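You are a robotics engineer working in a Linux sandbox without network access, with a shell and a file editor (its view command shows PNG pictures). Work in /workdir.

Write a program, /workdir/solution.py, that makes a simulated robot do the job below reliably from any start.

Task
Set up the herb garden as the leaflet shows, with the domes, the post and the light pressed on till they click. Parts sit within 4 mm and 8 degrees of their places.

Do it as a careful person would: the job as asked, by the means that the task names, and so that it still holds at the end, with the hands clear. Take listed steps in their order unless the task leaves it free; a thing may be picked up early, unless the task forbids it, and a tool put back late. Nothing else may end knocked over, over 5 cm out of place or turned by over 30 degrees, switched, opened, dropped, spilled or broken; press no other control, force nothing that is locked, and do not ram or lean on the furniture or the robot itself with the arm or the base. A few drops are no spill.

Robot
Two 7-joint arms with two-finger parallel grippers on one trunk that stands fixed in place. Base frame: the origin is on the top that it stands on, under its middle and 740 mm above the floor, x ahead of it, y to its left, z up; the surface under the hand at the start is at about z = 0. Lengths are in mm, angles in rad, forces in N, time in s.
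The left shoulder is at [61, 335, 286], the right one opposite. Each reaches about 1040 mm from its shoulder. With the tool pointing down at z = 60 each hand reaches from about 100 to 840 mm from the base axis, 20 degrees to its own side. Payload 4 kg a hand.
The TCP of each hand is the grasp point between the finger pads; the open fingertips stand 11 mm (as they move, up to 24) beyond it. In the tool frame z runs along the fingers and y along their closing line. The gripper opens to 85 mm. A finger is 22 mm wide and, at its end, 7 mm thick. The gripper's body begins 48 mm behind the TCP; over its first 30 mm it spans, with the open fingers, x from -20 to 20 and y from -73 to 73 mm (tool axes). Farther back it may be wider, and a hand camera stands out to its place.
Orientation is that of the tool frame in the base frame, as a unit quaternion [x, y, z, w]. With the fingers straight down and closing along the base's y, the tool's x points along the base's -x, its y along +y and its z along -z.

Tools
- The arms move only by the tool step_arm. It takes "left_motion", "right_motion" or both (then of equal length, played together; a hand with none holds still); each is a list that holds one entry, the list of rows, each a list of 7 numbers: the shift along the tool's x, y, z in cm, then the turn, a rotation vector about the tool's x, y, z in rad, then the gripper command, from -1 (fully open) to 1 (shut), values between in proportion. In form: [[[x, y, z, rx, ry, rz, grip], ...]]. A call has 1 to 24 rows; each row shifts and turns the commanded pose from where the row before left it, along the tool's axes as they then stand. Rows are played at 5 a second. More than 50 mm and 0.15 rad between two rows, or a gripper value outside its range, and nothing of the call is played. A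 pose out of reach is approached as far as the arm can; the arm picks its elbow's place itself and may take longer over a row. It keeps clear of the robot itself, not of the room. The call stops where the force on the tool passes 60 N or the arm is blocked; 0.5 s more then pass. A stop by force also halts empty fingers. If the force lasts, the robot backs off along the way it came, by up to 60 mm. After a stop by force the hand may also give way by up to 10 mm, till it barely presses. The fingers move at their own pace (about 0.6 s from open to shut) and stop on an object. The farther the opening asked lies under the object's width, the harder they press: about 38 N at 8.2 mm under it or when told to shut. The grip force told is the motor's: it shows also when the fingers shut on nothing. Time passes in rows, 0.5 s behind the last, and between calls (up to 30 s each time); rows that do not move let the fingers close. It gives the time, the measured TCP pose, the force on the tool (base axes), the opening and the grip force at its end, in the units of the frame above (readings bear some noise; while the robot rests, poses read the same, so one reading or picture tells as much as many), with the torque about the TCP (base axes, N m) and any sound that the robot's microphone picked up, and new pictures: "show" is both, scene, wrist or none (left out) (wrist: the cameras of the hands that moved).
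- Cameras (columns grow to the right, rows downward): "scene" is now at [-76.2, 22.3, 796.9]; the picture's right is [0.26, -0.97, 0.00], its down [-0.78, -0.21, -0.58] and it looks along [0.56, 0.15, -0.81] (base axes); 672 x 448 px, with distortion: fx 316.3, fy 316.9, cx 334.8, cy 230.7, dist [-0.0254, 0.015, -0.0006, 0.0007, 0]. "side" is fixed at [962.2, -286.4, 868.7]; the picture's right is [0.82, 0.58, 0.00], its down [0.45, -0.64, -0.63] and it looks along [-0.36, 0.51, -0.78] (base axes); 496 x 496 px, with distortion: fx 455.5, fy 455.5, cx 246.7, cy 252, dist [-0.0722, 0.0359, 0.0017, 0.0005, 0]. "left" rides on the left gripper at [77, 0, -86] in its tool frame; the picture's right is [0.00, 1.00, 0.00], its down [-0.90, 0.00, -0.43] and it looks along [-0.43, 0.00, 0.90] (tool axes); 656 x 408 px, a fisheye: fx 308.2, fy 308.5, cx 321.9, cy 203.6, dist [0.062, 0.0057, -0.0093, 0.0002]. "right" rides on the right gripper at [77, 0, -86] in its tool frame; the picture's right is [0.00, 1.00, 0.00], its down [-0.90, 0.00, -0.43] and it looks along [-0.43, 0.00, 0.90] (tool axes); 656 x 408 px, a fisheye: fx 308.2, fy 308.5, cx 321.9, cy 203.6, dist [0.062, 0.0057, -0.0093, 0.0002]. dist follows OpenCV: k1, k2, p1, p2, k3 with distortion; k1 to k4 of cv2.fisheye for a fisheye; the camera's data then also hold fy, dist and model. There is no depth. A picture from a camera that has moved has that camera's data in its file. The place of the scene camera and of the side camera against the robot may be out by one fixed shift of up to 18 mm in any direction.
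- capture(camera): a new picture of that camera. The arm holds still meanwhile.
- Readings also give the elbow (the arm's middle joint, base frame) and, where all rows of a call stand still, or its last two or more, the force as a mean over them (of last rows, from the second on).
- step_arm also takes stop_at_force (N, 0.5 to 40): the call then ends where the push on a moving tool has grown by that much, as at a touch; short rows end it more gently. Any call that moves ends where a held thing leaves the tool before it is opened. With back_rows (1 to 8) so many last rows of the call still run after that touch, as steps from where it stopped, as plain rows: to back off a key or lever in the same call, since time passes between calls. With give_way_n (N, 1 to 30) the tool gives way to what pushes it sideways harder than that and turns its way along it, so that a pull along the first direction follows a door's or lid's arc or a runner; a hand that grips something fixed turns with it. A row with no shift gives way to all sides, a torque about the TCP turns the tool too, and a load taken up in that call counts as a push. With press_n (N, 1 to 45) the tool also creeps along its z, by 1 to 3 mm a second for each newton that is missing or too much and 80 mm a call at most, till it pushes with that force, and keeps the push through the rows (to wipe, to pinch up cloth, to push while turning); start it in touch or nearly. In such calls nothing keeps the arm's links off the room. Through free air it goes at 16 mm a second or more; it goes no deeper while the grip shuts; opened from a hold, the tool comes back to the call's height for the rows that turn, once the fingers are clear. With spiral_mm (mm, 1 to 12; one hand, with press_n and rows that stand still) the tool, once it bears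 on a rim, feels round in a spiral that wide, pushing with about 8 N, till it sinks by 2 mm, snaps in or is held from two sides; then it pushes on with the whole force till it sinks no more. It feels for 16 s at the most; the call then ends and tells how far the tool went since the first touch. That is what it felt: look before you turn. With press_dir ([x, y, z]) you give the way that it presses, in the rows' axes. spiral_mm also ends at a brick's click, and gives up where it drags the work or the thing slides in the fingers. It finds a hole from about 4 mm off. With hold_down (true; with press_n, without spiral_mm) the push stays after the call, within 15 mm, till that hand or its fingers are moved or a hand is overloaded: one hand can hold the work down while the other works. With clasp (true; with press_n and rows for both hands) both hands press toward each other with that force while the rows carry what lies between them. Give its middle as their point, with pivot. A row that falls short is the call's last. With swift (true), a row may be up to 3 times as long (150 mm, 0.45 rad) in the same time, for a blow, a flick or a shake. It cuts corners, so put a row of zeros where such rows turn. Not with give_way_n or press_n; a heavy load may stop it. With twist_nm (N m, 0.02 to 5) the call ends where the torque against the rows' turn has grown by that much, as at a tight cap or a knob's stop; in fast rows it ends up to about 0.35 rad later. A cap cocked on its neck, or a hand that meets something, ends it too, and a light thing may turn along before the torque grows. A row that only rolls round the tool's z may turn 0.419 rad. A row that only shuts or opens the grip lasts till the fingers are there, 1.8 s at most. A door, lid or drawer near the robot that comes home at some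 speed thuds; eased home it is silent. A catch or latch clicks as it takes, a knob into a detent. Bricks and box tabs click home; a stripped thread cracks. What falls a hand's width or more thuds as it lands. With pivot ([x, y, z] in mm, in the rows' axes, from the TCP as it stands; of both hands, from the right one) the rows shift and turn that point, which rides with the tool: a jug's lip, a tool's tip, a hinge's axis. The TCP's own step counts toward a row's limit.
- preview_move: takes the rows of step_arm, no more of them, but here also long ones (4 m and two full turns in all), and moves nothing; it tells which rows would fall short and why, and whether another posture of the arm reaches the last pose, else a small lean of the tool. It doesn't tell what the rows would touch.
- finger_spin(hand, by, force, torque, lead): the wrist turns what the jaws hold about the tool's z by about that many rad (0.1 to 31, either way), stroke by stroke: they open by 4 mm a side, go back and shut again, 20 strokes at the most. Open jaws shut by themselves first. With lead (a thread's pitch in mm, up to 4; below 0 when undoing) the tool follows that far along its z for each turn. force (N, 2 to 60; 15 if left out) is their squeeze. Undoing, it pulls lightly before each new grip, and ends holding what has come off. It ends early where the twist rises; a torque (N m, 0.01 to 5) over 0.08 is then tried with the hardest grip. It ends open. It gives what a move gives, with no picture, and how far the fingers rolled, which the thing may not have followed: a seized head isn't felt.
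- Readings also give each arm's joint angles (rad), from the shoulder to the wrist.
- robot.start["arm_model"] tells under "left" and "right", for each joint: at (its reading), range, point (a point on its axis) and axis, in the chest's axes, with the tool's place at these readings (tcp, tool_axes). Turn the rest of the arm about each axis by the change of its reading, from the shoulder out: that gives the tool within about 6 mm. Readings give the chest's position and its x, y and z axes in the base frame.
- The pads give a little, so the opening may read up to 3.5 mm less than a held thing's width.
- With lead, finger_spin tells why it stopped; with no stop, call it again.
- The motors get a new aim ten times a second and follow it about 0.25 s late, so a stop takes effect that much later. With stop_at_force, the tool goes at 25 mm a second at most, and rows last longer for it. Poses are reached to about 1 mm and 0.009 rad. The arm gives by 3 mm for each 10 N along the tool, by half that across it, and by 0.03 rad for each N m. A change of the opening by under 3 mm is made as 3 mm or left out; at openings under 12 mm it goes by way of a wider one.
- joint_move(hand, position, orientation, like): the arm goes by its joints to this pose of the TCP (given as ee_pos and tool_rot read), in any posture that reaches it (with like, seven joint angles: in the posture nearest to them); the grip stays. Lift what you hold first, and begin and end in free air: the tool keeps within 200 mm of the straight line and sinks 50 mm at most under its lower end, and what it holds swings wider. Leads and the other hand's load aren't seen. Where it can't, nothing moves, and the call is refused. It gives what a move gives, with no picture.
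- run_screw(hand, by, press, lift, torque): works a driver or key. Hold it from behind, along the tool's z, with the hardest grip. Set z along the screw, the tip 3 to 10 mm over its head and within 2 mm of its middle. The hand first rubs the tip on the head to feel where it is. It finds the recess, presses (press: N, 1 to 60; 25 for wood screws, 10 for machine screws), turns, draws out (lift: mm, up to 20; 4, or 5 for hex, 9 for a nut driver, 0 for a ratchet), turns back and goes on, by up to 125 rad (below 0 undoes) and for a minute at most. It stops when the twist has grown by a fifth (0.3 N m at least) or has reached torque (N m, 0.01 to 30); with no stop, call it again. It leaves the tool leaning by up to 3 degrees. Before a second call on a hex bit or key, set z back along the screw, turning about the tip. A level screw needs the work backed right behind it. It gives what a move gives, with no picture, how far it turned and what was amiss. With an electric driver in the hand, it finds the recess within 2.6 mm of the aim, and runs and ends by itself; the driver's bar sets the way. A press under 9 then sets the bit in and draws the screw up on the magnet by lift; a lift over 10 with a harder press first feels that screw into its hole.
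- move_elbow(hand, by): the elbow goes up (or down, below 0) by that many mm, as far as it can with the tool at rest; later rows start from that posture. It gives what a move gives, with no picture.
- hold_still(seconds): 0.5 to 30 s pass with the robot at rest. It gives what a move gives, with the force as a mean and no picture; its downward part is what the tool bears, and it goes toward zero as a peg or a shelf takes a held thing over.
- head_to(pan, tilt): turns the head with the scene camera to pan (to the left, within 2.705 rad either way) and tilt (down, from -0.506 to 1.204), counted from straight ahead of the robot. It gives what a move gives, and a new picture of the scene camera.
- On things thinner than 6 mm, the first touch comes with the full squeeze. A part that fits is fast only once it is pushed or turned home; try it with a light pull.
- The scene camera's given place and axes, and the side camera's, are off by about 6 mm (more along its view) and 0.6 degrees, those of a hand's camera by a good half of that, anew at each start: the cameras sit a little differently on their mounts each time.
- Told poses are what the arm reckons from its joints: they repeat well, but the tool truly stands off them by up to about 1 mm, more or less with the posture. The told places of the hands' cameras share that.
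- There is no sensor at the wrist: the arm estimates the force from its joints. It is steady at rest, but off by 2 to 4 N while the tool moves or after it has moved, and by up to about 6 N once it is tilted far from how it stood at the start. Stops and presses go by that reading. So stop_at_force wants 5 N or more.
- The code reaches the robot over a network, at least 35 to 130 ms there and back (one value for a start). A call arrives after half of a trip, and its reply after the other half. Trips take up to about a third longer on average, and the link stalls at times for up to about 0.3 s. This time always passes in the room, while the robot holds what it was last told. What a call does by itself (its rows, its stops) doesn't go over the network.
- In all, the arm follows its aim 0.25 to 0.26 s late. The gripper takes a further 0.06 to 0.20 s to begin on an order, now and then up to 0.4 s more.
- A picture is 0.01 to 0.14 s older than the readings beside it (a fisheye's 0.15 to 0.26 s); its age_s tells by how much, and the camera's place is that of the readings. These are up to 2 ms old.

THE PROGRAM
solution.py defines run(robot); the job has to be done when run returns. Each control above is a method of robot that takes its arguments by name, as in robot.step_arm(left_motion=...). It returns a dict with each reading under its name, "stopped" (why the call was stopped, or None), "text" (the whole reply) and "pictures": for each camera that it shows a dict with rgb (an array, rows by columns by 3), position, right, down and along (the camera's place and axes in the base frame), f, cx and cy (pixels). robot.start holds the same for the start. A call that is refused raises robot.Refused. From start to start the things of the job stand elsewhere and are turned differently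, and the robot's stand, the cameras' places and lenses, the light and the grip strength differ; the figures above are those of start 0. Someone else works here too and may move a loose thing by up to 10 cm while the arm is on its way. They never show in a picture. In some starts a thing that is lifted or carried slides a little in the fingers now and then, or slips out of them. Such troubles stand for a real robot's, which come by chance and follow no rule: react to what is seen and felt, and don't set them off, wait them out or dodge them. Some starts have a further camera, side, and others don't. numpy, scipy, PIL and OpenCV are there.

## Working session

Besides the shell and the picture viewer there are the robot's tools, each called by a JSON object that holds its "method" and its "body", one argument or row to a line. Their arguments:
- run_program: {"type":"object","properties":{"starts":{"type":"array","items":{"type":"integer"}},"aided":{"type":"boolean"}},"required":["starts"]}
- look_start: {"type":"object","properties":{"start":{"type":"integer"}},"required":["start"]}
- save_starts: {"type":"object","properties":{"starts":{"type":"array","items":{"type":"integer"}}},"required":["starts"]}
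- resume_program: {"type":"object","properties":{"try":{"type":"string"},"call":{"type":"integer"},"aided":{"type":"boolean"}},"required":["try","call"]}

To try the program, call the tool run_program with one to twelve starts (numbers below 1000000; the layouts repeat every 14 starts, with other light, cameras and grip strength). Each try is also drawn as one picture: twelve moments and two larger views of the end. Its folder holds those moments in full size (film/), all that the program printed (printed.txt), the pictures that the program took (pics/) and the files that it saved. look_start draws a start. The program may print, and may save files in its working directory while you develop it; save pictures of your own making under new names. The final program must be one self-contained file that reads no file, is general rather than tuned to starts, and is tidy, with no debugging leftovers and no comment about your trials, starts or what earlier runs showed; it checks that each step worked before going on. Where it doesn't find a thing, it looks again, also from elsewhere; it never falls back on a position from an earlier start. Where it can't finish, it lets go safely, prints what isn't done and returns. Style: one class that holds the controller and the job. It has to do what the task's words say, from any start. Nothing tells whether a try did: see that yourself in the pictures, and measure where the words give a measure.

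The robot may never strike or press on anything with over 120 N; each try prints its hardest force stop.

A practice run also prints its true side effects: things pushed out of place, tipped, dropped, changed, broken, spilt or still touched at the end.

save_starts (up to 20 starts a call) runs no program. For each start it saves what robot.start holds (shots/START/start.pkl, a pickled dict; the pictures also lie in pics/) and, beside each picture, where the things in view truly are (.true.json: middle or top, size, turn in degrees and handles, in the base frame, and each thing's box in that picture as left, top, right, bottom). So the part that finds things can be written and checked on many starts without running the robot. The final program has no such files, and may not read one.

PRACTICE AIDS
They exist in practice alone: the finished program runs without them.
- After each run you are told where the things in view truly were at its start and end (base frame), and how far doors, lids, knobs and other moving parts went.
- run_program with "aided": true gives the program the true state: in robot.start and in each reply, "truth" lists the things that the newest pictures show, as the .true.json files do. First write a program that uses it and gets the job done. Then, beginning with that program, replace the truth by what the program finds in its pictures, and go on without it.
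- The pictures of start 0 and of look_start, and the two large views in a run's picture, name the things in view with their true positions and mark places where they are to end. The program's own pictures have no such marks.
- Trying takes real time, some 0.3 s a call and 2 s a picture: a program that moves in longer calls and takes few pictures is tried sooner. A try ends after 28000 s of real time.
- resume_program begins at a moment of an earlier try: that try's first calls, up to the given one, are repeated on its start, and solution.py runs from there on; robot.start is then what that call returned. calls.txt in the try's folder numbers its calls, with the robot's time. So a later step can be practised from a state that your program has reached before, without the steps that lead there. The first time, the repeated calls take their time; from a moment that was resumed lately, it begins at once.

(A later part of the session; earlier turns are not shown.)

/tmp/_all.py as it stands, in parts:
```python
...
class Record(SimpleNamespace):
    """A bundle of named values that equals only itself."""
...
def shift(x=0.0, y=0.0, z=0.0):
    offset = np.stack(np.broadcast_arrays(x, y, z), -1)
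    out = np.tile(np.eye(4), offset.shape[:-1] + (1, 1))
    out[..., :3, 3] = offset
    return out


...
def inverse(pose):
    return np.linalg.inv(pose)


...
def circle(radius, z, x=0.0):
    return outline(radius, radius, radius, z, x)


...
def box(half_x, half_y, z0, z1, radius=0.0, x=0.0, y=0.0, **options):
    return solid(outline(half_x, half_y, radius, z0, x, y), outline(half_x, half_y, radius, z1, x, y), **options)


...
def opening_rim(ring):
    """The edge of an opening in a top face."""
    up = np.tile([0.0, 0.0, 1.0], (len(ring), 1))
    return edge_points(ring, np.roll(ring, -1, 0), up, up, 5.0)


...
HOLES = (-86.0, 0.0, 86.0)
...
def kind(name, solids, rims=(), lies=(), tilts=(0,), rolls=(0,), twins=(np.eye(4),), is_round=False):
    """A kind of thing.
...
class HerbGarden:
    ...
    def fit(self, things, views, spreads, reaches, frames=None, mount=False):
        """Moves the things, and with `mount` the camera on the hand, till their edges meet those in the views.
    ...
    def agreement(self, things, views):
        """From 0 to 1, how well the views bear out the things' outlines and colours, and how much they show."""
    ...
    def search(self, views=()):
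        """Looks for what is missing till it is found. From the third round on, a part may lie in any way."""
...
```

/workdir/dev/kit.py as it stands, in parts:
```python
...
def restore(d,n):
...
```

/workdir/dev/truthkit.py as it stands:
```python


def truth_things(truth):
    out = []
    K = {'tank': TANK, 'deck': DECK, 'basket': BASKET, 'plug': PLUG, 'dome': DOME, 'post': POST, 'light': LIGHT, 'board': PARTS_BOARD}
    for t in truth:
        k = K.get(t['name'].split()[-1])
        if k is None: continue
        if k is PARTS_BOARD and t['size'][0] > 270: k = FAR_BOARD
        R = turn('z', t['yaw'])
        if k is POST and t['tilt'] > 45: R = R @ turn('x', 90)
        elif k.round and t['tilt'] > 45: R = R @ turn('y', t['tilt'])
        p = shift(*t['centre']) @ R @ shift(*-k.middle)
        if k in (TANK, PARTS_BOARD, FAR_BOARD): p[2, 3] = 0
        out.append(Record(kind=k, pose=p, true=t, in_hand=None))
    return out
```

{"method": "run_program", "body": {
  "starts": [115,116,117,118,119,120,121,122]
}}

```text
start 115: the program ran to its end; ended at 833 s after 505 calls; force stops 0; side effects: none; picture: runs/046_start115/film.png
truly, at the start (base frame, mm): herb garden tank middle [574.0, 232.0, 39.0], turned 1.0 degrees; grow deck middle [809.0, 170.0, 22.0], turned -90.0 degrees; grow basket middle [378.0, 325.0, 36.0], turned 13.0 degrees; peat plug middle [224.0, 363.0, 28.0], turned -168.0 degrees; grow basket middle [369.0, 202.0, 36.0], turned -180.0 degrees; peat plug middle [317.0, 334.0, 38.0], turned 8.0 degrees; grow basket middle [441.0, 99.0, 19.0], turned 79.0 degrees; peat plug middle [164.0, 60.0, 38.0], turned 170.0 degrees; grow dome middle [229.0, 292.0, 25.0], turned -180.0 degrees; grow dome middle [229.0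, 202.0, 25.0], turned -180.0 degrees; grow dome middle [229.0, 112.0, 25.0], turned -180.0 degrees; lamp post middle [171.0, 202.0, 24.0], turned 0.0 degrees; grow light middle [1029.0, 162.0, 20.0], turned 8.0 degrees; herb garden leaflet middle [583.0, -106.0, 133.0], turned 177.0 degrees; herb garden parts board middle [275.0, 202.0, 12.0], turned -180.0 degrees
truly, at the end (base frame, mm): herb garden tank middle [574.0, 232.0, 39.0], turned 1.0 degrees; grow deck middle [573.0, 217.0, 84.0], turned -179.0 degrees; grow basket middle [657.0, 218.0, 69.0], turned 8.0 degrees; peat plug middle [489.0, 216.0, 74.0], turned 98.0 degrees; grow basket middle [572.0, 217.0, 69.0], turned -179.0 degrees; peat plug middle [657.0, 219.0, 74.0], turned 75.0 degrees; grow basket middle [489.0, 216.0, 69.0], turned 64.0 degrees; peat plug middle [573.0, 217.0, 74.0], turned -129.0 degrees; grow dome middle [657.0, 218.0, 101.0], turned 67.0 degrees; grow dome middle [489.0, 216.0, 101.0], turned -145.0 degrees; grow dome middle [572.0, 217.0, 101.0], turned -128.0 degrees; lamp post middle [572.0, 289.0, 150.0], turned 1.0 degrees; grow light middle [573.0, 247.0, 242.0], turned 2.0 degrees; herb garden leaflet middle [583.0, -106.0, 133.0], turned 177.0 degrees
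Setback: stopped in row 12 (left hand): the held thing left the tool; the commanded pose is now the measured o
The herb garden is set up. | sim 832 real 997

start 116: the program ran to its end; ended at 753 s after 469 calls; force stops 0; side effects: none; picture: runs/046_start116/film.png
truly, at the start (base frame, mm): herb garden tank middle [577.0, 220.0, 39.0], turned 77.0 degrees; grow deck middle [830.0, 183.0, 22.0], turned -93.0 degrees; grow basket middle [235.0, 127.0, 36.0], turned 26.0 degrees; peat plug middle [311.0, 283.0, 38.0], turned 175.0 degrees; grow basket middle [459.0, 189.0, 20.0], turned -75.0 degrees; peat plug middle [201.0, 345.0, 38.0], turned -169.0 degrees; grow basket middle [402.0, 104.0, 36.0], turned 171.0 degrees; peat plug middle [295.0, 104.0, 38.0], turned 175.0 degrees; grow dome middle [402.0, 348.0, 21.0], turned -63.0 degrees; grow dome middle [244.0, 214.0, 25.0], turned 33.0 degrees; grow dome middle [189.0, 46.0, 23.0], turned -32.0 degrees; lamp post middle [178.0, 205.0, 24.0], turned -5.0 degrees; grow light middle [983.0, 167.0, 21.0], turned -92.0 degrees; herb garden leaflet middle [522.0, -92.0, 133.0], turned 178.0 degrees; herb garden parts board middle [281.0, 196.0, 12.0], turned 175.0 degrees
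truly, at the end (base frame, mm): herb garden tank middle [577.0, 220.0, 39.0], turned 77.0 degrees; grow deck middle [593.0, 217.0, 84.0], turned -103.0 degrees; grow basket middle [574.0, 133.0, 69.0], turned 17.0 degrees; peat plug middle [612.0, 301.0, 74.0], turned 137.0 degrees; grow basket middle [612.0, 301.0, 69.0], turned -137.0 degrees; peat plug middle [593.0, 218.0, 74.0], turned 106.0 degrees; grow basket middle [593.0, 218.0, 69.0], turned 137.0 degrees; peat plug middle [574.0, 134.0, 74.0], turned -160.0 degrees; grow dome middle [574.0, 133.0, 101.0], turned 155.0 degrees; grow dome middle [593.0, 218.0, 101.0], turned 130.0 degrees; grow dome middle [612.0, 301.0, 101.0], turned 128.0 degrees; lamp post middle [521.0, 233.0, 150.0], turned 77.0 degrees; grow light middle [562.0, 223.0, 242.0], turned 77.0 degrees; herb garden leaflet middle [522.0, -92.0, 133.0], turned 178.0 degrees
The herb garden is set up. | sim 753 real 811

start 117: the program ran to its end; ended at 729 s after 468 calls; force stops 0; side effects: none; picture: runs/046_start117/film.png
truly, at the start (base frame, mm): herb garden tank middle [553.0, 207.0, 39.0], turned -88.0 degrees; grow deck middle [733.0, 196.0, 22.0], turned -94.0 degrees; grow basket middle [342.0, 330.0, 36.0], turned -81.0 degrees; peat plug middle [279.0, 284.0, 38.0], turned -177.0 degrees; grow basket middle [356.0, 197.0, 36.0], turned -177.0 degrees; peat plug middle [215.0, 337.0, 38.0], turned 103.0 degrees; grow basket middle [360.0, 107.0, 36.0], turned -177.0 degrees; peat plug middle [288.0, 104.0, 38.0], turned -177.0 degrees; grow dome middle [211.0, 280.0, 25.0], turned -177.0 degrees; grow dome middle [238.0, 204.0, 25.0], turned 158.0 degrees; grow dome middle [192.0, 47.0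, 25.0], turned 4.0 degrees; lamp post middle [158.0, 188.0, 24.0], turned 3.0 degrees; grow light middle [885.0, 185.0, 21.0], turned -94.0 degrees; herb garden leaflet middle [598.0, -101.0, 133.0], turned 174.0 degrees; herb garden parts board middle [262.0, 193.0, 12.0], turned -177.0 degrees
truly, at the end (base frame, mm): herb garden tank middle [553.0, 207.0, 39.0], turned -88.0 degrees; grow deck middle [537.0, 207.0, 84.0], turned -88.0 degrees; grow basket middle [537.0, 206.0, 69.0], turned -136.0 degrees; peat plug middle [541.0, 122.0, 74.0], turned 80.0 degrees; grow basket middle [534.0, 292.0, 69.0], turned 165.0 degrees; peat plug middle [534.0, 292.0, 74.0], turned 31.0 degrees; grow basket middle [541.0, 121.0, 69.0], turned 162.0 degrees; peat plug middle [536.0, 206.0, 74.0], turned -140.0 degrees; grow dome middle [537.0, 206.0, 101.0], turned 100.0 degrees; grow dome middle [534.0, 292.0, 101.0], turned -120.0 degrees; grow dome middle [541.0, 121.0, 101.0], turned -18.0 degrees; lamp post middle [610.0, 209.0, 150.0], turned -87.0 degrees; grow light middle [568.0, 208.0, 242.0], turned -88.0 degrees; herb garden leaflet middle [598.0, -101.0, 133.0], turned 174.0 degrees
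Setback: stopped in row 4 (left hand): the held thing left the tool; the commanded pose is now the measured on
The herb garden is set up. | sim 729 real 842

start 118: the program ran to its end; ended at 969 s after 574 calls; force stops 0; side effects: none; picture: runs/046_start118/film.png
truly, at the start (base frame, mm): herb garden tank middle [586.0, 163.0, 39.0], turned -80.0 degrees; grow deck middle [791.0, 199.0, 22.0], turned 76.0 degrees; grow basket middle [453.0, 327.0, 19.0], turned 38.0 degrees; peat plug middle [212.0, 332.0, 38.0], turned -5.0 degrees; grow basket middle [365.0, 207.0, 36.0], turned 178.0 degrees; peat plug middle [218.0, 281.0, 38.0], turned 135.0 degrees; grow basket middle [456.0, 118.0, 20.0], turned -126.0 degrees; peat plug middle [343.0, 142.0, 38.0], turned -16.0 degrees; grow dome middle [275.0, 368.0, 22.0], turned -148.0 degrees; grow dome middle [225.0, 212.0, 25.0], turned 178.0 degrees; grow dome middle [222.0, 122.0, 25.0], turned 178.0 degrees; lamp post middle [167.0, 213.0, 24.0], turned -2.0 degrees; grow light middle [990.0, 142.0, 21.0], turned -74.0 degrees; herb garden leaflet middle [574.0, -103.0, 133.0], turned 179.0 degrees; herb garden parts board middle [271.0, 210.0, 12.0], turned 178.0 degrees
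truly, at the end (base frame, mm): herb garden tank middle [586.0, 163.0, 39.0], turned -80.0 degrees; grow deck middle [571.0, 160.0, 84.0], turned 100.0 degrees; grow basket middle [556.0, 243.0, 69.0], turned -38.0 degrees; peat plug middle [557.0, 244.0, 74.0], turned -176.0 degrees; grow basket middle [571.0, 159.0, 69.0], turned 153.0 degrees; peat plug middle [585.0, 74.0, 74.0], turned -134.0 degrees; grow basket middle [586.0, 75.0, 69.0], turned -147.0 degrees; peat plug middle [571.0, 160.0, 74.0], turned 5.0 degrees; grow dome middle [586.0, 75.0, 101.0], turned 73.0 degrees; grow dome middle [571.0, 159.0, 101.0], turned 123.0 degrees; grow dome middle [556.0, 243.0, 101.0], turned 151.0 degrees; lamp post middle [642.0, 173.0, 150.0], turned -80.0 degrees; grow light middle [601.0, 167.0, 242.0], turned -81.0 degrees; herb garden leaflet middle [574.0, -103.0, 133.0], turned 179.0 degrees
Setback: moved: basket
Setback: stopped in row 4 (left hand): the held thing left the tool; the commanded pose is now the measured on
The herb garden is set up. | sim 969 real 1147

start 119: the program ran to its end; ended at 853 s after 520 calls; force stops 0; side effects: none; picture: runs/046_start119/film.png
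truly, at the start (base frame, mm): herb garden tank middle [591.0, 217.0, 39.0], turned 99.0 degrees; grow deck middle [812.0, 189.0, 22.0], turned -78.0 degrees; grow basket middle [384.0, 300.0, 36.0], turned 100.0 degrees; peat plug middle [231.0, 289.0, 38.0], turned -8.0 degrees; grow basket middle [394.0, 222.0, 36.0], turned 141.0 degrees; peat plug middle [305.0, 197.0, 38.0], turned 175.0 degrees; grow basket middle [371.0, 145.0, 36.0], turned 170.0 degrees; peat plug middle [317.0, 362.0, 28.0], turned -108.0 degrees; grow dome middle [194.0, 365.0, 23.0], turned 137.0 degrees; grow dome middle [235.0, 176.0, 25.0], turned -77.0 degrees; grow dome middle [145.0, 58.0, 20.0], turned 104.0 degrees; lamp post middle [180.0, 208.0, 24.0], turned -5.0 degrees; grow light middle [1012.0, 204.0, 23.0], turned 132.0 degrees; herb garden leaflet middle [517.0, -101.0, 133.0], turned 178.0 degrees; herb garden parts board middle [283.0, 199.0, 12.0], turned 175.0 degrees
truly, at the end (base frame, mm): herb garden tank middle [591.0, 217.0, 39.0], turned 99.0 degrees; grow deck middle [607.0, 219.0, 84.0], turned -82.0 degrees; grow basket middle [608.0, 219.0, 69.0], turned 180.0 degrees; peat plug middle [608.0, 220.0, 74.0], turned -79.0 degrees; grow basket middle [620.0, 134.0, 69.0], turned 105.0 degrees; peat plug middle [619.0, 135.0, 74.0], turned 179.0 degrees; grow basket middle [595.0, 304.0, 69.0], turned 58.0 degrees; peat plug middle [594.0, 305.0, 74.0], turned -151.0 degrees; grow dome middle [608.0, 219.0, 101.0], turned 7.0 degrees; grow dome middle [595.0, 304.0, 101.0], turned 41.0 degrees; grow dome middle [620.0, 134.0, 101.0], turned 124.0 degrees; lamp post middle [535.0, 209.0, 150.0], turned 99.0 degrees; grow light middle [577.0, 215.0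, 242.0], turned 98.0 degrees; herb garden leaflet middle [517.0, -101.0, 133.0], turned 178.0 degrees
Setback: the arm doesn't get to its pose
Setback: no spot to set the light down
Setback: stopped in row 4 (left hand): the held thing left the tool; the commanded pose is now the measured on
The herb garden is set up. | sim 853 real 1378

start 120: the program ran to its end; ended at 788 s after 500 calls; force stops 0; side effects: none; picture: runs/046_start120/film.png
truly, at the start (base frame, mm): herb garden tank middle [558.0, 177.0, 39.0], turned -83.0 degrees; grow deck middle [821.0, 218.0, 22.0], turned -91.0 degrees; grow basket middle [352.0, 302.0, 36.0], turned 71.0 degrees; peat plug middle [187.0, 364.0, 28.0], turned -5.0 degrees; grow basket middle [369.0, 202.0, 36.0], turned -180.0 degrees; peat plug middle [297.0, 202.0, 38.0], turned -180.0 degrees; grow basket middle [394.0, 104.0, 36.0], turned -120.0 degrees; peat plug middle [327.0, 120.0, 38.0], turned 179.0 degrees; grow dome middle [248.0, 329.0, 25.0], turned 20.0 degrees; grow dome middle [229.0, 202.0, 25.0], turned -180.0 degrees; grow dome middle [229.0, 112.0, 25.0], turned -180.0 degrees; lamp post middle [171.0, 202.0, 24.0], turned 0.0 degrees; grow light middle [1027.0, 222.0, 21.0], turned -165.0 degrees; herb garden leaflet middle [586.0, -89.0, 133.0], turned -178.0 degrees; herb garden parts board middle [275.0, 202.0, 12.0], turned -180.0 degrees
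truly, at the end (base frame, mm): herb garden tank middle [558.0, 177.0, 39.0], turned -83.0 degrees; grow deck middle [542.0, 175.0, 84.0], turned -83.0 degrees; grow basket middle [532.0, 259.0, 69.0], turned 29.0 degrees; peat plug middle [531.0, 259.0, 74.0], turned -106.0 degrees; grow basket middle [553.0, 90.0, 69.0], turned 153.0 degrees; peat plug middle [553.0, 91.0, 74.0], turned -175.0 degrees; grow basket middle [541.0, 175.0, 69.0], turned -147.0 degrees; peat plug middle [540.0, 175.0, 74.0], turned -174.0 degrees; grow dome middle [532.0, 259.0, 101.0], turned -73.0 degrees; grow dome middle [541.0, 175.0, 101.0], turned 126.0 degrees; grow dome middle [553.0, 90.0, 101.0], turned 148.0 degrees; lamp post middle [614.0, 184.0, 150.0], turned -83.0 degrees; grow light middle [572.0, 179.0, 242.0], turned -83.0 degrees; herb garden leaflet middle [586.0, -89.0, 133.0], turned -178.0 degrees
Setback: stopped in row 11 (left hand): the held thing left the tool; the commanded pose is now the measured o
The herb garden is set up. | sim 788 real 1211

start 121: the program ran to its end; ended at 714 s after 458 calls; force stops 0; side effects: none; picture: runs/046_start121/film.png
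truly, at the start (base frame, mm): herb garden tank middle [571.0, 224.0, 39.0], turned -55.0 degrees; grow deck middle [802.0, 230.0, 22.0], turned -92.0 degrees; grow basket middle [325.0, 310.0, 36.0], turned -65.0 degrees; peat plug middle [230.0, 282.0, 38.0], turned -177.0 degrees; grow basket middle [362.0, 196.0, 36.0], turned -180.0 degrees; peat plug middle [290.0, 195.0, 38.0], turned -180.0 degrees; grow basket middle [363.0, 106.0, 36.0], turned -180.0 degrees; peat plug middle [155.0, 59.0, 38.0], turned 43.0 degrees; grow dome middle [213.0, 359.0, 21.0], turned 127.0 degrees; grow dome middle [222.0, 195.0, 25.0], turned -180.0 degrees; grow dome middle [223.0, 105.0, 25.0], turned -180.0 degrees; lamp post middle [164.0, 194.0, 24.0], turned 0.0 degrees; grow light middle [1013.0, 240.0, 21.0], turned -99.0 degrees; herb garden leaflet middle [487.0, -90.0, 133.0], turned 175.0 degrees; herb garden parts board middle [268.0, 195.0, 12.0], turned -180.0 degrees
truly, at the end (base frame, mm): herb garden tank middle [571.0, 224.0, 39.0], turned -55.0 degrees; grow deck middle [558.0, 215.0, 84.0], turned -56.0 degrees; grow basket middle [511.0, 284.0, 69.0], turned -85.0 degrees; peat plug middle [513.0, 284.0, 74.0], turned 153.0 degrees; grow basket middle [607.0, 144.0, 69.0], turned 178.0 degrees; peat plug middle [607.0, 144.0, 74.0], turned 132.0 degrees; grow basket middle [558.0, 215.0, 69.0], turned -174.0 degrees; peat plug middle [558.0, 215.0, 74.0], turned 95.0 degrees; grow dome middle [511.0, 284.0, 101.0], turned 24.0 degrees; grow dome middle [558.0, 215.0, 101.0], turned 144.0 degrees; grow dome middle [607.0, 144.0, 101.0], turned 175.0 degrees; lamp post middle [618.0, 256.0, 150.0], turned -55.0 degrees; grow light middle [583.0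, 232.0, 242.0], turned -56.0 degrees; herb garden leaflet middle [487.0, -90.0, 133.0], turned 175.0 degrees
Setback: stopped in row 4 (left hand): the arm was blocked; the commanded pose is now the measured one
The herb garden is set up. | sim 714 real 769

start 122: the program ran to its end; ended at 876 s after 521 calls; force stops 0; side effects: none; picture: runs/046_start122/film.png
truly, at the start (base frame, mm): herb garden tank middle [526.0, 233.0, 39.0], turned 90.0 degrees; grow deck middle [753.0, 180.0, 22.0], turned -76.0 degrees; grow basket middle [377.0, 320.0, 36.0], turned -39.0 degrees; peat plug middle [276.0, 316.0, 38.0], turned -166.0 degrees; grow basket middle [351.0, 194.0, 36.0], turned 178.0 degrees; peat plug middle [351.0, 246.0, 38.0], turned -92.0 degrees; grow basket middle [348.0, 104.0, 36.0], turned 178.0 degrees; peat plug middle [276.0, 107.0, 38.0], turned 178.0 degrees; grow dome middle [215.0, 364.0, 21.0], turned -68.0 degrees; grow dome middle [212.0, 199.0, 25.0], turned 178.0 degrees; grow dome middle [208.0, 109.0, 25.0], turned 178.0 degrees; lamp post middle [154.0, 202.0, 24.0], turned -2.0 degrees; grow light middle [940.0, 276.0, 21.0], turned -26.0 degrees; herb garden leaflet middle [642.0, -105.0, 133.0], turned -178.0 degrees; herb garden parts board middle [258.0, 198.0, 12.0], turned 178.0 degrees
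truly, at the end (base frame, mm): herb garden tank middle [526.0, 233.0, 39.0], turned 90.0 degrees; grow deck middle [541.0, 233.0, 84.0], turned -90.0 degrees; grow basket middle [543.0, 319.0, 69.0], turned -90.0 degrees; peat plug middle [541.0, 150.0, 74.0], turned -125.0 degrees; grow basket middle [542.0, 233.0, 69.0], turned 170.0 degrees; peat plug middle [543.0, 319.0, 74.0], turned -76.0 degrees; grow basket middle [541.0, 148.0, 69.0], turned 162.0 degrees; peat plug middle [542.0, 233.0, 74.0], turned -142.0 degrees; grow dome middle [541.0, 148.0, 101.0], turned 164.0 degrees; grow dome middle [543.0, 319.0, 101.0], turned -79.0 degrees; grow dome middle [542.0, 233.0, 101.0], turned 139.0 degrees; lamp post middle [469.0, 233.0, 150.0], turned 90.0 degrees; grow light middle [511.0, 233.0, 242.0], turned 90.0 degrees; herb garden leaflet middle [642.0, -105.0, 133.0], turned -178.0 degrees
Setback: stopped in row 6 (left hand): the held thing left the tool; the commanded pose is now the measured on
The herb garden is set up. | sim 876 real 1117
```

```bash
cd /workdir; cat > dev/sp.py <<'E'
import glob,re,collections,sys
cnt=collections.Counter(); sp=collections.Counter()
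for f in sorted(sum([glob.glob('runs/%s_start*/log.txt'%a) for a in sys.argv[1:]],[])):
    L=open(f).read().splitlines(); k=None
    for i,l in enumerate(L):
        m=re.search(r'INSERT (\w+)',l)
        if m: k=m.group(1); cnt[k]+=1
        if 'spiral_mm' in l:
            sp[k]+=1
            o=[re.search(r'off (\[.*?\])',x) for x in L[i-2:i+1]]
            print(f[5:-8],k,[x.group(1) for x in o if x])
print(cnt,sp)
E
python dev/sp.py 046; grep -h " play " runs/046_start11[5-7]/log.txt; sed -n '/FETCH light/,/FETCH basket/p' runs/046_start119/log.txt | cut -c1-200 | head -60
```

```text
046_start115 dome ['[ 0.6 -0.9  6.7]', '[-0.4  1.  -0.9]']
046_start116 light ['[-1.  -0.  15.8]', '[-1.4  0.4 13.3]', '[-1.5  0.6  4.8]']
046_start119 light ['[-0.4  0.1 15.9]', '[-0.4 -0.1 15.6]', '[-0.9 -0.4  5.9]']
046_start120 dome ['[-0.7  0.4  5.7]', '[-0.5  0.5  5.6]', '[1.  0.1 0.7]']
046_start121 dome ['[ 0.1 -0.8  7.6]', '[-0.3  1.9 -0.5]']
046_start122 dome ['[ 0.1 -1.8  6.1]', '[ 0.2 -1.7  5.8]', '[ 1.3 -1.8  0.5]']
Counter({'basket': 25, 'plug': 24, 'dome': 24, 'deck': 9, 'light': 9, 'post': 8}) Counter({'dome': 4, 'light': 2})
 493.6 play [[-0.5, 0.2, 0.2], [-0.9, 1.2, 0.3], [0.6, 0.2, 0.3]]
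 550.5 play [[-0.5, 0.5, 0.3], [-0.9, 1.5, 0.3]]
 609.7 play [[-1.0, 1.4, 0.3]]
 423.0 play [[0.0, 0.1, 0.3], [0.6, -0.1, 0.4], [-0.2, 0.8, 0.4]]
 477.7 play [[0.8, 0.1, 0.3], [-0.1, 1.1, 0.4]]
 532.7 play [[0.3, 0.7, 0.5]]
 417.2 play [[-0.3, 0.0, 0.1], [0.4, 0.6, -0.0], [-0.3, 0.1, -0.1]]
 469.4 play [[0.1, 0.7, 0.2], [-0.2, 0.6, 0.1]]
 522.6 play [[0.0, 0.8, 0.1]]
 138.6 FETCH light at [1013.4  205.2   23.5] tilt 7.5 yaw 132.4 grip at [87.1 -0.  23.2] lean 50 head -18 w 54.0
 150.2   follow v21 True agree 0.88->0.88/125 moved [-0.4 -0.7 -0.1] 0.1 light at [1013.   204.5   23.3] tilt 7.4 yaw 132.4
 153.2   follow v22 True agree 0.89->0.91/132 moved [ 0.6  0.4 -0.4] 0.1 light at [1013.6  204.9   23. ] tilt 7.4 yaw 132.5
 162.8   in hand v23 agree 0.63/109 w 54.3 [ 2.7 -0.4  9.6] [-10.3 -10.5   1.8] light at [1032.6  207.    47.6] tilt 18.9 yaw 145.3
 162.8 SETDOWN [848.7 184.3  10. ] 99
 171.8   in hand v24 agree 0.62/98 w 52.8 [2.5 1.3 3.6] [  6.2 -13.5  -0.4] light at [829.  178.5  45.3] tilt 13.1 yaw 106.2
Setback: the arm doesn't get to its pose
 182.6      {} [830.9 283.8 173.7] F [-1.4  3.6  0.4] w 9.3 stopped in row 9 (left hand): the held thing left the tool; the commanded pose is now the  
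Setback: no spot to set the light down
 212.6   follow v28 False agree 0.13->0.13/413 moved [0. 0. 0.] 0.0 light at [825.6 180.9 148.4] tilt 6.9 yaw 103.6
 212.6 find_missing 4 views up to v28 True ['light at [828.2 182.2  21. ] tilt 0.0 yaw 103.8']
 212.6 choose 0.2s cost 1.8 
 212.6 choose 3.7s cost 0.3 
 212.6 FETCH basket at [395.2 224.   36. ] tilt 0.0 yaw 73.2 grip at [ 0.  -0.  67.1] lean 0 head -17 w 43.5
 794.9 FETCH light at [828.2 182.2  21. ] tilt 0.0 yaw 103.8 grip at [ 0.  77.6 28.9] lean 10 head 14 w 38.0
 799.1   follow v117 True agree 0.95->0.97/122 moved [-0.2 -0.4 -0.2] 0.1 light at [828.  181.8  20.9] tilt 0.1 yaw 103.7
 802.1   follow v118 True agree 0.95->0.96/126 moved [-0.1 -0.3 -0.2] 0.2 light at [827.9 181.5  20.8] tilt 0.3 yaw 103.7
 807.9   in hand v119 agree 0.94/112 w 38.1 [ 0.4 -0.1  0. ] [-0.3 -0.8 -0.2] light at [828.3 181.7  64.7] tilt 1.2 yaw 103.9
 807.9 INSERT light 11 lean 11 head 8
 813.5   in hand v120 agree 0.76/112 w 38.1 [-0.1  0.2 -0. ] [-0.2 -0.1 -0. ] light at [578.4 216.9 282.1] tilt 0.9 yaw 98.7
 813.5   follow v120 None agree 0.84->0.84/20 moved [0. 0. 0.] 0.0 garden
 818.7      {'stop_at_force': 7} off [-0.4  0.1 15.9] F [0.  0.5 0.7] w 38.1 stopped in row 4 (left hand): the force on the tool changed by as much as was asked; the c 
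 820.8      {'press_n': 10} off [-0.4 -0.1 15.6] F [-3.   0.4  7.3] w 38.1  
 823.5      {'press_n': 12, 'spiral_mm': 4} off [-0.9 -0.4  5.9] F [0.1 0.4 1.7] w 38.1 stopped in row 2 (left hand): it sank and bears again, or is held from two sides; the comm 
 823.5        heard: snap ['post', 'light', 'dome', 'dome', 'dome']
 825.2      {'press_n': 34} off [-0.2 -0.7 -0.3] F [-8.8  1.4 29.8] w 38.1  
 826.5      {'press_n': 3} off [-0.6 -0.6 -0.2] F [ 0.  -0.8  1.4] w 38.1  
 830.3   follow v121 None agree 0.82->0.82/36 moved [0. 0. 0.] 0.0 garden
 830.3   follow v121 True agree 0.72->0.82/136 moved [-0.6 -0.3 -2.7] 0.5 light at [577.8 216.2 239.8] tilt 0.4 yaw 98.3
 847.4   follow v124 True agree 0.74->0.74/1046 moved [ 0.  -0.2 -0. ] 0.1 tank at [593.6 218.   38.5] tilt 0.0 yaw 98.5
 847.4 garden tank 0.68/161 deck 0.87/210 post 0.81/85 light 0.61/257 basket 0.78/35 plug 0.00/0 dome 0.74/75 basket 0.84/40 plug 0.00/0 dome 0.76/71 basket 0.66/38 plug 0.00/0 dome 0.78/75
The herb garden is set up.
```

```bash
cd /workdir; cat > dev/t40.py <<'E'
exec(open('/workdir/dev/kit.py').read())
import re
RIM=kind('rim',[box(1,1,0,1)],[opening_rim(circle(19.7,10))])
for s in range(115,123):
    d=f'/workdir/runs/046_start{s}'
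    L=open(d+'/log.txt').read().splitlines()
    i=next(i for i,l in enumerate(L) if re.match(r'\s*[\d.]+ garden tank',l))
    n=int(re.search(r'follow v(\d+)',L[i-1]).group(1))
    g=restore(d,n+1)[0]
    views=[restore(d,k)[1] for k in range(n-2,n+1)]
    deck=g.seats[0].thing; P=deck.pose
    g.things=[]
    out=[]
    for x in HOLES:
        t=Record(kind=RIM,pose=P@shift(x)); g.fit([t],views,[(3,3,.05,.03,.03,.03)],(3,2,1.5))
        out.append((inverse(P)@t.pose)[:2,3]); 
    print(s,np.array(out).ravel(),out[2][0]-out[0][0],g.agreement([t],views))
E
python dev/t40.py
```

```text
115 [-85.43  -0.92   0.72  -1.1   85.94  -0.98] 171.36763550930993 (np.float64(0.4523299161997607), np.float64(22.104432054738787))
116 [-86.37  -0.43  -0.92  -0.43  85.73   1.45] 172.09295451771612 (np.float64(0.39677329146262086), np.float64(20.95253857034627))
117 [-86.88  -0.48  -1.1   -0.85  86.22   1.04] 173.0938938781958 (np.float64(0.3871027823488056), np.float64(21.451058248516887))
118 [-86.7   -0.06  -1.06  -0.76  86.04  -0.73] 172.73835172194578 (np.float64(0.39729716032474205), np.float64(22.209082691300026))
119 [-86.22   0.25  -0.56  -0.63  86.32   0.62] 172.54050174316407 (np.float64(0.38693488411043087), np.float64(22.43638683920212))
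120 [-86.72  -0.11  -0.96  -0.35  86.35  -0.72] 173.07309767883493 (np.float64(0.39895899210443786), np.float64(21.317785032229352))
121 [-86.28  -0.31  -1.06  -0.47  86.85  -0.2 ] 173.1345280391579 (np.float64(0.3698288712932702), np.float64(22.424590195949936))
122 [-86.81  -0.66  -1.5   -1.08  86.33  -0.05] 173.13639566795027 (np.float64(0.3895495402037526), np.float64(19.360803523807206))
```

{"method": "run_program", "body": {
  "starts": [123,124,125,126,127,128,129,130]
}}

```text
start 123: the program ran to its end; ended at 856 s after 525 calls; force stops 0; side effects: none; picture: runs/047_start123/film.png
truly, at the start (base frame, mm): herb garden tank middle [607.0, 170.0, 39.0], turned 87.0 degrees; grow deck middle [800.0, 183.0, 22.0], turned 86.0 degrees; grow basket middle [300.0, 376.0, 19.0], turned 139.0 degrees; peat plug middle [158.0, 323.0, 38.0], turned 15.0 degrees; grow basket middle [396.0, 220.0, 36.0], turned -14.0 degrees; peat plug middle [221.0, 174.0, 38.0], turned 26.0 degrees; grow basket middle [393.0, 139.0, 36.0], turned 78.0 degrees; peat plug middle [302.0, 103.0, 38.0], turned -179.0 degrees; grow dome middle [229.0, 281.0, 25.0], turned -179.0 degrees; grow dome middle [401.0, 348.0, 20.0], turned 24.0 degrees; grow dome middle [234.0, 101.0, 25.0], turned -179.0 degrees; lamp post middle [174.0, 190.0, 24.0], turned 1.0 degrees; grow light middle [1018.0, 181.0, 19.0], turned -28.0 degrees; herb garden leaflet middle [619.0, -96.0, 133.0], turned -176.0 degrees; herb garden parts board middle [278.0, 193.0, 12.0], turned -179.0 degrees
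truly, at the end (base frame, mm): herb garden tank middle [607.0, 170.0, 39.0], turned 87.0 degrees; grow deck middle [623.0, 169.0, 84.0], turned 87.0 degrees; grow basket middle [619.0, 84.0, 69.0], turned -50.0 degrees; peat plug middle [623.0, 170.0, 74.0], turned -111.0 degrees; grow basket middle [624.0, 170.0, 69.0], turned -62.0 degrees; peat plug middle [627.0, 255.0, 74.0], turned 122.0 degrees; grow basket middle [627.0, 255.0, 69.0], turned 53.0 degrees; peat plug middle [619.0, 84.0, 74.0], turned -143.0 degrees; grow dome middle [627.0, 255.0, 101.0], turned -114.0 degrees; grow dome middle [619.0, 84.0, 101.0], turned -91.0 degrees; grow dome middle [624.0, 170.0, 101.0], turned 138.0 degrees; lamp post middle [550.0, 173.0, 150.0], turned 87.0 degrees; grow light middle [592.0, 170.0, 242.0], turned 87.0 degrees; herb garden leaflet middle [619.0, -96.0, 133.0], turned -176.0 degrees
Setback: moved: dome
Setback: stopped in row 4 (left hand): the held thing left the tool; the commanded pose is now the measured on
The herb garden is set up. | sim 856 real 755

start 124: the program ran to its end; ended at 726 s after 475 calls; force stops 0; side effects: none; picture: runs/047_start124/film.png
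truly, at the start (base frame, mm): herb garden tank middle [575.0, 172.0, 39.0], turned 180.0 degrees; grow deck middle [807.0, 215.0, 22.0], turned -95.0 degrees; grow basket middle [360.0, 273.0, 36.0], turned 72.0 degrees; peat plug middle [435.0, 376.0, 12.0], turned 139.0 degrees; grow basket middle [369.0, 202.0, 36.0], turned -180.0 degrees; peat plug middle [297.0, 202.0, 38.0], turned -180.0 degrees; grow basket middle [393.0, 109.0, 36.0], turned -14.0 degrees; peat plug middle [297.0, 112.0, 38.0], turned -180.0 degrees; grow dome middle [248.0, 349.0, 25.0], turned 89.0 degrees; grow dome middle [160.0, 43.0, 21.0], turned -162.0 degrees; grow dome middle [229.0, 112.0, 25.0], turned -180.0 degrees; lamp post middle [171.0, 202.0, 24.0], turned 0.0 degrees; grow light middle [1024.0, 210.0, 21.0], turned -168.0 degrees; herb garden leaflet middle [599.0, -94.0, 133.0], turned -178.0 degrees
truly, at the end (base frame, mm): herb garden tank middle [575.0, 172.0, 39.0], turned -180.0 degrees; grow deck middle [575.0, 188.0, 84.0], turned -180.0 degrees; grow basket middle [660.0, 189.0, 69.0], turned 62.0 degrees; peat plug middle [660.0, 189.0, 74.0], turned 13.0 degrees; grow basket middle [575.0, 188.0, 69.0], turned -168.0 degrees; peat plug middle [489.0, 188.0, 74.0], turned -165.0 degrees; grow basket middle [490.0, 187.0, 69.0], turned 13.0 degrees; peat plug middle [574.0, 190.0, 74.0], turned -151.0 degrees; grow dome middle [490.0, 187.0, 101.0], turned 93.0 degrees; grow dome middle [575.0, 188.0, 101.0], turned -66.0 degrees; grow dome middle [660.0, 189.0, 101.0], turned -145.0 degrees; lamp post middle [575.0, 115.0, 150.0], turned -180.0 degrees; grow light middle [575.0, 157.0, 242.0], turned -180.0 degrees; herb garden leaflet middle [599.0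, -94.0, 133.0], turned -178.0 degrees
Setback: the arm fell short of its pose
Setback: the arm fell short of its pose
The herb garden is set up. | sim 726 real 656

start 125: the program ran to its end; ended at 770 s after 492 calls; force stops 0; side effects: none; picture: runs/047_start125/film.png
truly, at the start (base frame, mm): herb garden tank middle [583.0, 170.0, 39.0], turned 75.0 degrees; grow deck middle [856.0, 198.0, 22.0], turned -89.0 degrees; grow basket middle [368.0, 282.0, 36.0], turned 35.0 degrees; peat plug middle [272.0, 319.0, 38.0], turned -168.0 degrees; grow basket middle [352.0, 193.0, 36.0], turned -179.0 degrees; peat plug middle [238.0, 241.0, 38.0], turned 69.0 degrees; grow basket middle [354.0, 103.0, 36.0], turned -179.0 degrees; peat plug middle [282.0, 102.0, 38.0], turned -179.0 degrees; grow dome middle [220.0, 158.0, 25.0], turned -50.0 degrees; grow dome middle [154.0, 355.0, 21.0], turned 160.0 degrees; grow dome middle [192.0, 34.0, 23.0], turned 13.0 degrees; lamp post middle [154.0, 190.0, 24.0], turned 1.0 degrees; grow light middle [1008.0, 201.0, 21.0], turned -89.0 degrees; herb garden leaflet middle [601.0, -101.0, 133.0], turned -179.0 degrees; herb garden parts board middle [258.0, 191.0, 12.0], turned -179.0 degrees
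truly, at the end (base frame, mm): herb garden tank middle [584.0, 170.0, 39.0], turned 75.0 degrees; grow deck middle [599.0, 166.0, 84.0], turned -105.0 degrees; grow basket middle [623.0, 248.0, 69.0], turned 77.0 degrees; peat plug middle [623.0, 250.0, 74.0], turned 128.0 degrees; grow basket middle [577.0, 84.0, 69.0], turned 128.0 degrees; peat plug middle [575.0, 85.0, 74.0], turned 151.0 degrees; grow basket middle [600.0, 166.0, 69.0], turned 147.0 degrees; peat plug middle [599.0, 166.0, 74.0], turned -142.0 degrees; grow dome middle [600.0, 166.0, 101.0], turned 43.0 degrees; grow dome middle [623.0, 248.0, 101.0], turned 174.0 degrees; grow dome middle [577.0, 84.0, 101.0], turned -12.0 degrees; lamp post middle [529.0, 184.0, 150.0], turned 75.0 degrees; grow light middle [569.0, 173.0, 241.0], turned 74.0 degrees; herb garden leaflet middle [601.0, -101.0, 133.0], turned -179.0 degrees
Setback: stopped in row 4 (left hand): the arm was blocked; the commanded pose is now the measured one
The herb garden is set up. | sim 770 real 673

start 126: the program ran to its end; ended at 726 s after 471 calls; force stops 0; side effects: none; picture: runs/047_start126/film.png
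truly, at the start (base frame, mm): herb garden tank middle [552.0, 225.0, 39.0], turned -87.0 degrees; grow deck middle [743.0, 197.0, 22.0], turned -90.0 degrees; grow basket middle [229.0, 276.0, 36.0], turned 82.0 degrees; peat plug middle [422.0, 280.0, 12.0], turned 127.0 degrees; grow basket middle [357.0, 200.0, 36.0], turned 180.0 degrees; peat plug middle [393.0, 364.0, 28.0], turned 73.0 degrees; grow basket middle [372.0, 127.0, 36.0], turned 44.0 degrees; peat plug middle [284.0, 111.0, 38.0], turned 180.0 degrees; grow dome middle [284.0, 346.0, 25.0], turned 97.0 degrees; grow dome middle [217.0, 201.0, 25.0], turned 180.0 degrees; grow dome middle [216.0, 111.0, 25.0], turned 180.0 degrees; lamp post middle [159.0, 201.0, 24.0], turned 0.0 degrees; grow light middle [958.0, 198.0, 21.0], turned 4.0 degrees; herb garden leaflet middle [594.0, -105.0, 133.0], turned 172.0 degrees; herb garden parts board middle [263.0, 201.0, 12.0], turned 180.0 degrees
truly, at the end (base frame, mm): herb garden tank middle [552.0, 225.0, 39.0], turned -87.0 degrees; grow deck middle [536.0, 224.0, 84.0], turned -87.0 degrees; grow basket middle [531.0, 309.0, 69.0], turned 141.0 degrees; peat plug middle [531.0, 309.0, 74.0], turned 125.0 degrees; grow basket middle [537.0, 225.0, 69.0], turned 150.0 degrees; peat plug middle [537.0, 225.0, 74.0], turned 59.0 degrees; grow basket middle [542.0, 139.0, 69.0], turned 20.0 degrees; peat plug middle [542.0, 139.0, 74.0], turned -162.0 degrees; grow dome middle [531.0, 309.0, 101.0], turned -121.0 degrees; grow dome middle [542.0, 139.0, 101.0], turned 127.0 degrees; grow dome middle [537.0, 225.0, 101.0], turned 144.0 degrees; lamp post middle [608.0, 229.0, 150.0], turned -87.0 degrees; grow light middle [566.0, 226.0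, 242.0], turned -86.0 degrees; herb garden leaflet middle [594.0, -105.0, 133.0], turned 172.0 degrees
The herb garden is set up. | sim 726 real 650

start 127: the program ran to its end; ended at 697 s after 458 calls; force stops 0; side effects: none; picture: runs/047_start127/film.png
truly, at the start (base frame, mm): herb garden tank middle [561.0, 208.0, 39.0], turned 103.0 degrees; grow deck middle [805.0, 265.0, 22.0], turned -95.0 degrees; grow basket middle [394.0, 325.0, 36.0], turned -95.0 degrees; peat plug middle [292.0, 293.0, 38.0], turned 104.0 degrees; grow basket middle [406.0, 214.0, 36.0], turned -74.0 degrees; peat plug middle [323.0, 202.0, 38.0], turned 179.0 degrees; grow basket middle [393.0, 111.0, 36.0], turned 179.0 degrees; peat plug middle [321.0, 112.0, 38.0], turned 179.0 degrees; grow dome middle [303.0, 362.0, 22.0], turned 119.0 degrees; grow dome middle [255.0, 204.0, 25.0], turned 179.0 degrees; grow dome middle [253.0, 114.0, 25.0], turned 179.0 degrees; lamp post middle [197.0, 205.0, 24.0], turned -1.0 degrees; grow light middle [968.0, 176.0, 21.0], turned 82.0 degrees; herb garden leaflet middle [512.0, -104.0, 133.0], turned -173.0 degrees; herb garden parts board middle [301.0, 203.0, 12.0], turned 179.0 degrees
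truly, at the end (base frame, mm): herb garden tank middle [561.0, 208.0, 39.0], turned 103.0 degrees; grow deck middle [577.0, 212.0, 84.0], turned -77.0 degrees; grow basket middle [578.0, 212.0, 69.0], turned -145.0 degrees; peat plug middle [597.0, 127.0, 74.0], turned 33.0 degrees; grow basket middle [558.0, 296.0, 69.0], turned -126.0 degrees; peat plug middle [577.0, 213.0, 74.0], turned -177.0 degrees; grow basket middle [596.0, 128.0, 69.0], turned 164.0 degrees; peat plug middle [558.0, 295.0, 74.0], turned -149.0 degrees; grow dome middle [596.0, 128.0, 101.0], turned 61.0 degrees; grow dome middle [578.0, 212.0, 101.0], turned 136.0 degrees; grow dome middle [558.0, 296.0, 101.0], turned 152.0 degrees; lamp post middle [505.0, 195.0, 150.0], turned 103.0 degrees; grow light middle [546.0, 205.0, 242.0], turned 103.0 degrees; herb garden leaflet middle [512.0, -104.0, 133.0], turned -173.0 degrees
Setback: moved: basket
The herb garden is set up. | sim 697 real 624

start 128: the program ran to its end; ended at 710 s after 469 calls; force stops 0; side effects: none; picture: runs/047_start128/film.png
truly, at the start (base frame, mm): herb garden tank middle [596.0, 244.0, 39.0], turned 61.0 degrees; grow deck middle [824.0, 213.0, 22.0], turned -92.0 degrees; grow basket middle [190.0, 348.0, 36.0], turned 127.0 degrees; peat plug middle [297.0, 292.0, 38.0], turned -180.0 degrees; grow basket middle [240.0, 127.0, 36.0], turned -43.0 degrees; peat plug middle [297.0, 202.0, 38.0], turned -180.0 degrees; grow basket middle [348.0, 121.0, 36.0], turned 89.0 degrees; peat plug middle [236.0, 268.0, 38.0], turned -84.0 degrees; grow dome middle [271.0, 348.0, 25.0], turned -176.0 degrees; grow dome middle [229.0, 202.0, 25.0], turned -180.0 degrees; grow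 dome middle [421.0, 118.0, 21.0], turned -92.0 degrees; lamp post middle [171.0, 202.0, 24.0], turned 0.0 degrees; grow light middle [997.0, 172.0, 21.0], turned 100.0 degrees; herb garden leaflet middle [541.0, -102.0, 133.0], turned 169.0 degrees; herb garden parts board middle [275.0, 202.0, 12.0], turned -180.0 degrees
truly, at the end (base frame, mm): herb garden tank middle [596.0, 244.0, 39.0], turned 61.0 degrees; grow deck middle [609.0, 236.0, 84.0], turned -120.0 degrees; grow basket middle [567.0, 162.0, 69.0], turned -24.0 degrees; peat plug middle [652.0, 309.0, 74.0], turned -113.0 degrees; grow basket middle [610.0, 237.0, 69.0], turned 38.0 degrees; peat plug middle [611.0, 237.0, 74.0], turned 157.0 degrees; grow basket middle [652.0, 309.0, 69.0], turned 160.0 degrees; peat plug middle [566.0, 161.0, 74.0], turned -13.0 degrees; grow dome middle [567.0, 162.0, 101.0], turned 87.0 degrees; grow dome middle [610.0, 237.0, 101.0], turned -85.0 degrees; grow dome middle [652.0, 309.0, 101.0], turned -3.0 degrees; lamp post middle [546.0, 272.0, 150.0], turned 61.0 degrees; grow light middle [583.0, 251.0, 242.0], turned 61.0 degrees; herb garden leaflet middle [541.0, -102.0, 133.0], turned 169.0 degrees
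The herb garden is set up. | sim 710 real 655

start 129: the program ran to its end; ended at 715 s after 458 calls; force stops 0; side effects: none; picture: runs/047_start129/film.png
truly, at the start (base frame, mm): herb garden tank middle [574.0, 232.0, 39.0], turned 1.0 degrees; grow deck middle [809.0, 170.0, 22.0], turned -90.0 degrees; grow basket middle [378.0, 325.0, 36.0], turned 13.0 degrees; peat plug middle [224.0, 363.0, 28.0], turned -168.0 degrees; grow basket middle [369.0, 202.0, 36.0], turned -180.0 degrees; peat plug middle [317.0, 334.0, 38.0], turned 8.0 degrees; grow basket middle [441.0, 99.0, 19.0], turned 79.0 degrees; peat plug middle [164.0, 60.0, 38.0], turned 170.0 degrees; grow dome middle [229.0, 292.0, 25.0], turned 180.0 degrees; grow dome middle [229.0, 202.0, 25.0], turned -180.0 degrees; grow dome middle [229.0, 112.0, 25.0], turned -180.0 degrees; lamp post middle [171.0, 202.0, 24.0], turned 0.0 degrees; grow light middle [1029.0, 161.0, 20.0], turned 7.0 degrees; herb garden leaflet middle [583.0, -106.0, 133.0], turned 177.0 degrees; herb garden parts board middle [275.0, 202.0, 12.0], turned -180.0 degrees
truly, at the end (base frame, mm): herb garden tank middle [574.0, 232.0, 39.0], turned 1.0 degrees; grow deck middle [575.0, 216.0, 84.0], turned -179.0 degrees; grow basket middle [660.0, 217.0, 69.0], turned 7.0 degrees; peat plug middle [489.0, 216.0, 74.0], turned 110.0 degrees; grow basket middle [574.0, 215.0, 69.0], turned -172.0 degrees; peat plug middle [660.0, 216.0, 74.0], turned 68.0 degrees; grow basket middle [490.0, 215.0, 69.0], turned 82.0 degrees; peat plug middle [573.0, 216.0, 74.0], turned -126.0 degrees; grow dome middle [574.0, 215.0, 101.0], turned 67.0 degrees; grow dome middle [490.0, 215.0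, 101.0], turned -130.0 degrees; grow dome middle [660.0, 217.0, 101.0], turned -128.0 degrees; lamp post middle [572.0, 289.0, 150.0], turned 1.0 degrees; grow light middle [574.0, 247.0, 242.0], turned 2.0 degrees; herb garden leaflet middle [583.0, -106.0, 133.0], turned 177.0 degrees
The herb garden is set up. | sim 715 real 655

start 130: the program ran to its end; ended at 802 s after 508 calls; force stops 1, the hardest at 60 N; side effects: none; picture: runs/047_start130/film.png
truly, at the start (base frame, mm): herb garden tank middle [577.0, 220.0, 39.0], turned 77.0 degrees; grow deck middle [830.0, 183.0, 22.0], turned -93.0 degrees; grow basket middle [235.0, 127.0, 36.0], turned 26.0 degrees; peat plug middle [311.0, 283.0, 38.0], turned 175.0 degrees; grow basket middle [459.0, 189.0, 20.0], turned -75.0 degrees; peat plug middle [201.0, 345.0, 38.0], turned -169.0 degrees; grow basket middle [402.0, 104.0, 36.0], turned 171.0 degrees; peat plug middle [295.0, 104.0, 38.0], turned 175.0 degrees; grow dome middle [402.0, 348.0, 21.0], turned -63.0 degrees; grow dome middle [244.0, 214.0, 25.0], turned 33.0 degrees; grow dome middle [189.0, 46.0, 23.0], turned -32.0 degrees; lamp post middle [178.0, 205.0, 24.0], turned -5.0 degrees; grow light middle [983.0, 167.0, 21.0], turned -92.0 degrees; herb garden leaflet middle [522.0, -92.0, 133.0], turned 178.0 degrees; herb garden parts board middle [281.0, 196.0, 12.0], turned 175.0 degrees
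truly, at the end (base frame, mm): herb garden tank middle [577.0, 220.0, 39.0], turned 77.0 degrees; grow deck middle [593.0, 217.0, 84.0], turned -103.0 degrees; grow basket middle [574.0, 134.0, 69.0], turned 17.0 degrees; peat plug middle [575.0, 133.0, 74.0], turned 125.0 degrees; grow basket middle [613.0, 300.0, 69.0], turned -132.0 degrees; peat plug middle [614.0, 300.0, 74.0], turned -105.0 degrees; grow basket middle [593.0, 218.0, 69.0], turned -111.0 degrees; peat plug middle [592.0, 217.0, 74.0], turned -163.0 degrees; grow dome middle [574.0, 134.0, 101.0], turned 155.0 degrees; grow dome middle [593.0, 218.0, 101.0], turned 145.0 degrees; grow dome middle [613.0, 300.0, 101.0], turned 128.0 degrees; lamp post middle [521.0, 233.0, 150.0], turned 77.0 degrees; grow light middle [562.0, 222.0, 242.0], turned 76.0 degrees; herb garden leaflet middle [522.0, -92.0, 133.0], turned 178.0 degrees
The herb garden is set up. | sim 802 real 721
```

```bash
cd /workdir; grep -n -B6 -A8 "60 N\|passed\|force on the tool [^c]" runs/047_start130/log.txt | cut -c1-240 | head -50; echo; grep -n -B3 -A3 "fell short" runs/047_start124/log.txt | cut -c1-200; python dev/sp.py 047 | tail -1
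```

```text
129- 443.3 INSERT dome 7 lean 0 head 77
130- 451.5   in hand v72 agree 0.77/33 w 45.2 [-0.1 -0.  -0.3] [-0.2  0.2 -0. ] dome at [611.9 301.  140.7] tilt 0.5 yaw 152.1
131- 451.5   follow v72 True agree 0.77->0.81/196 moved [ 0.4 -0.8 -0.1] 0.1 garden
132- 457.3      {'stop_at_force': 7} off [ 1.3 -1.3  3.6] F [ 0.9  2.5 -1.1] w 48.4 stopped in row 5 (left hand): the force on the tool changed by as much as was asked; the c 
133- 459.5      {'press_n': 10} off [ 0.8 -0.9  3.1] F [-0.6  2.3 10. ] w 48.4  
134- 461.3      {'press_n': 22} off [ 2.3 -1.2  2.8] F [-5.3  2.8 20.9] w 48.4  
135: 462.5      {'press_n': 32} off [ 0.9 -0.2 -2.9] F [-1.3  1.2  1.2] w 47.6 stopped in row 3 (left hand): the force on the tool passed its limit at 60 N (the readings 
136- 463.9      {'press_n': 3} off [ 0.9 -0.2 -3. ] F [-1.7  1.3  2.9] w 47.6  
137- 465.0   follow v73 True agree 0.82->0.84/145 moved [-0.3 -0.6 -0.4] 0.2 garden
138- 469.6   follow v74 True agree 0.78->0.79/215 moved [-0.2 -0.7 -0.5] 0.1 garden
139- 469.6   follow v74 True agree 0.72->0.82/46 moved [ 1.1 -0.1  1.6] 0.3 dome at [612.7 300.3 101.1] tilt 0.3 yaw 152.2
140- 484.1   follow v77 True agree 0.80->0.80/886 moved [-0.3  0.5 -0. ] 0.0 tank at [578.1 221.8  39. ] tilt 0.0 yaw 77.1
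141- 484.1 garden tank 0.74/170 deck 0.90/297 basket 0.73/116 plug 0.78/30 basket 0.75/42 plug 0.80/31 dome 0.69/81 basket 0.79/119 plug 0.00/0
142- 484.1 play [[-0.4, 0.5, 0.3], [-0.5, 1.3, 0.3]]
143- 484.1 PRESS dome at [611.4 301.7  99.9] tilt 0.0 yaw 152.2

175- 549.6   follow v90 True agree 0.73->0.73/92 moved [-0.   0.4  0.1] 0.1 post at [170.5 206.6  23.8] tilt 89.9 yaw -0.1
176- 556.0   in hand v91 agree 0.69/68 w 22.1 [0.1 0.4 0.4] [ 0.1 -0.7  0.3] post at [169.7 207.   68.8] tilt 91.0 yaw -0.3
177- 556.0 SETDOWN [281.3 -58.9   0. ] 124
178:Setback: the arm fell short of its pose
179- 568.4 SETDOWN [773.5 128.2  10. ] 119
180:Setback: the arm fell short of its pose
181- 576.0 SETDOWN [550.8 297.2   0. ] 3
182- 590.4   in hand v92 agree 0.83/67 w 22.1 [-0.1  0.2 -0.2] [-0.1  0.4 -0.1] post at [550.7 297.7 144.5] tilt 0.2 yaw 2.3
183- 594.1   in hand v93 agree 0.81/67 w 22.1 [-0.2  0.1 -0.2] [ 0.2  0.1 -0. ] post at [550.7 296.8 107. ] tilt 0.4 yaw 2.3
Counter({'basket': 24, 'plug': 24, 'dome': 24, 'deck': 8, 'post': 8, 'light': 8}) Counter({'dome': 5, 'light': 1})
```

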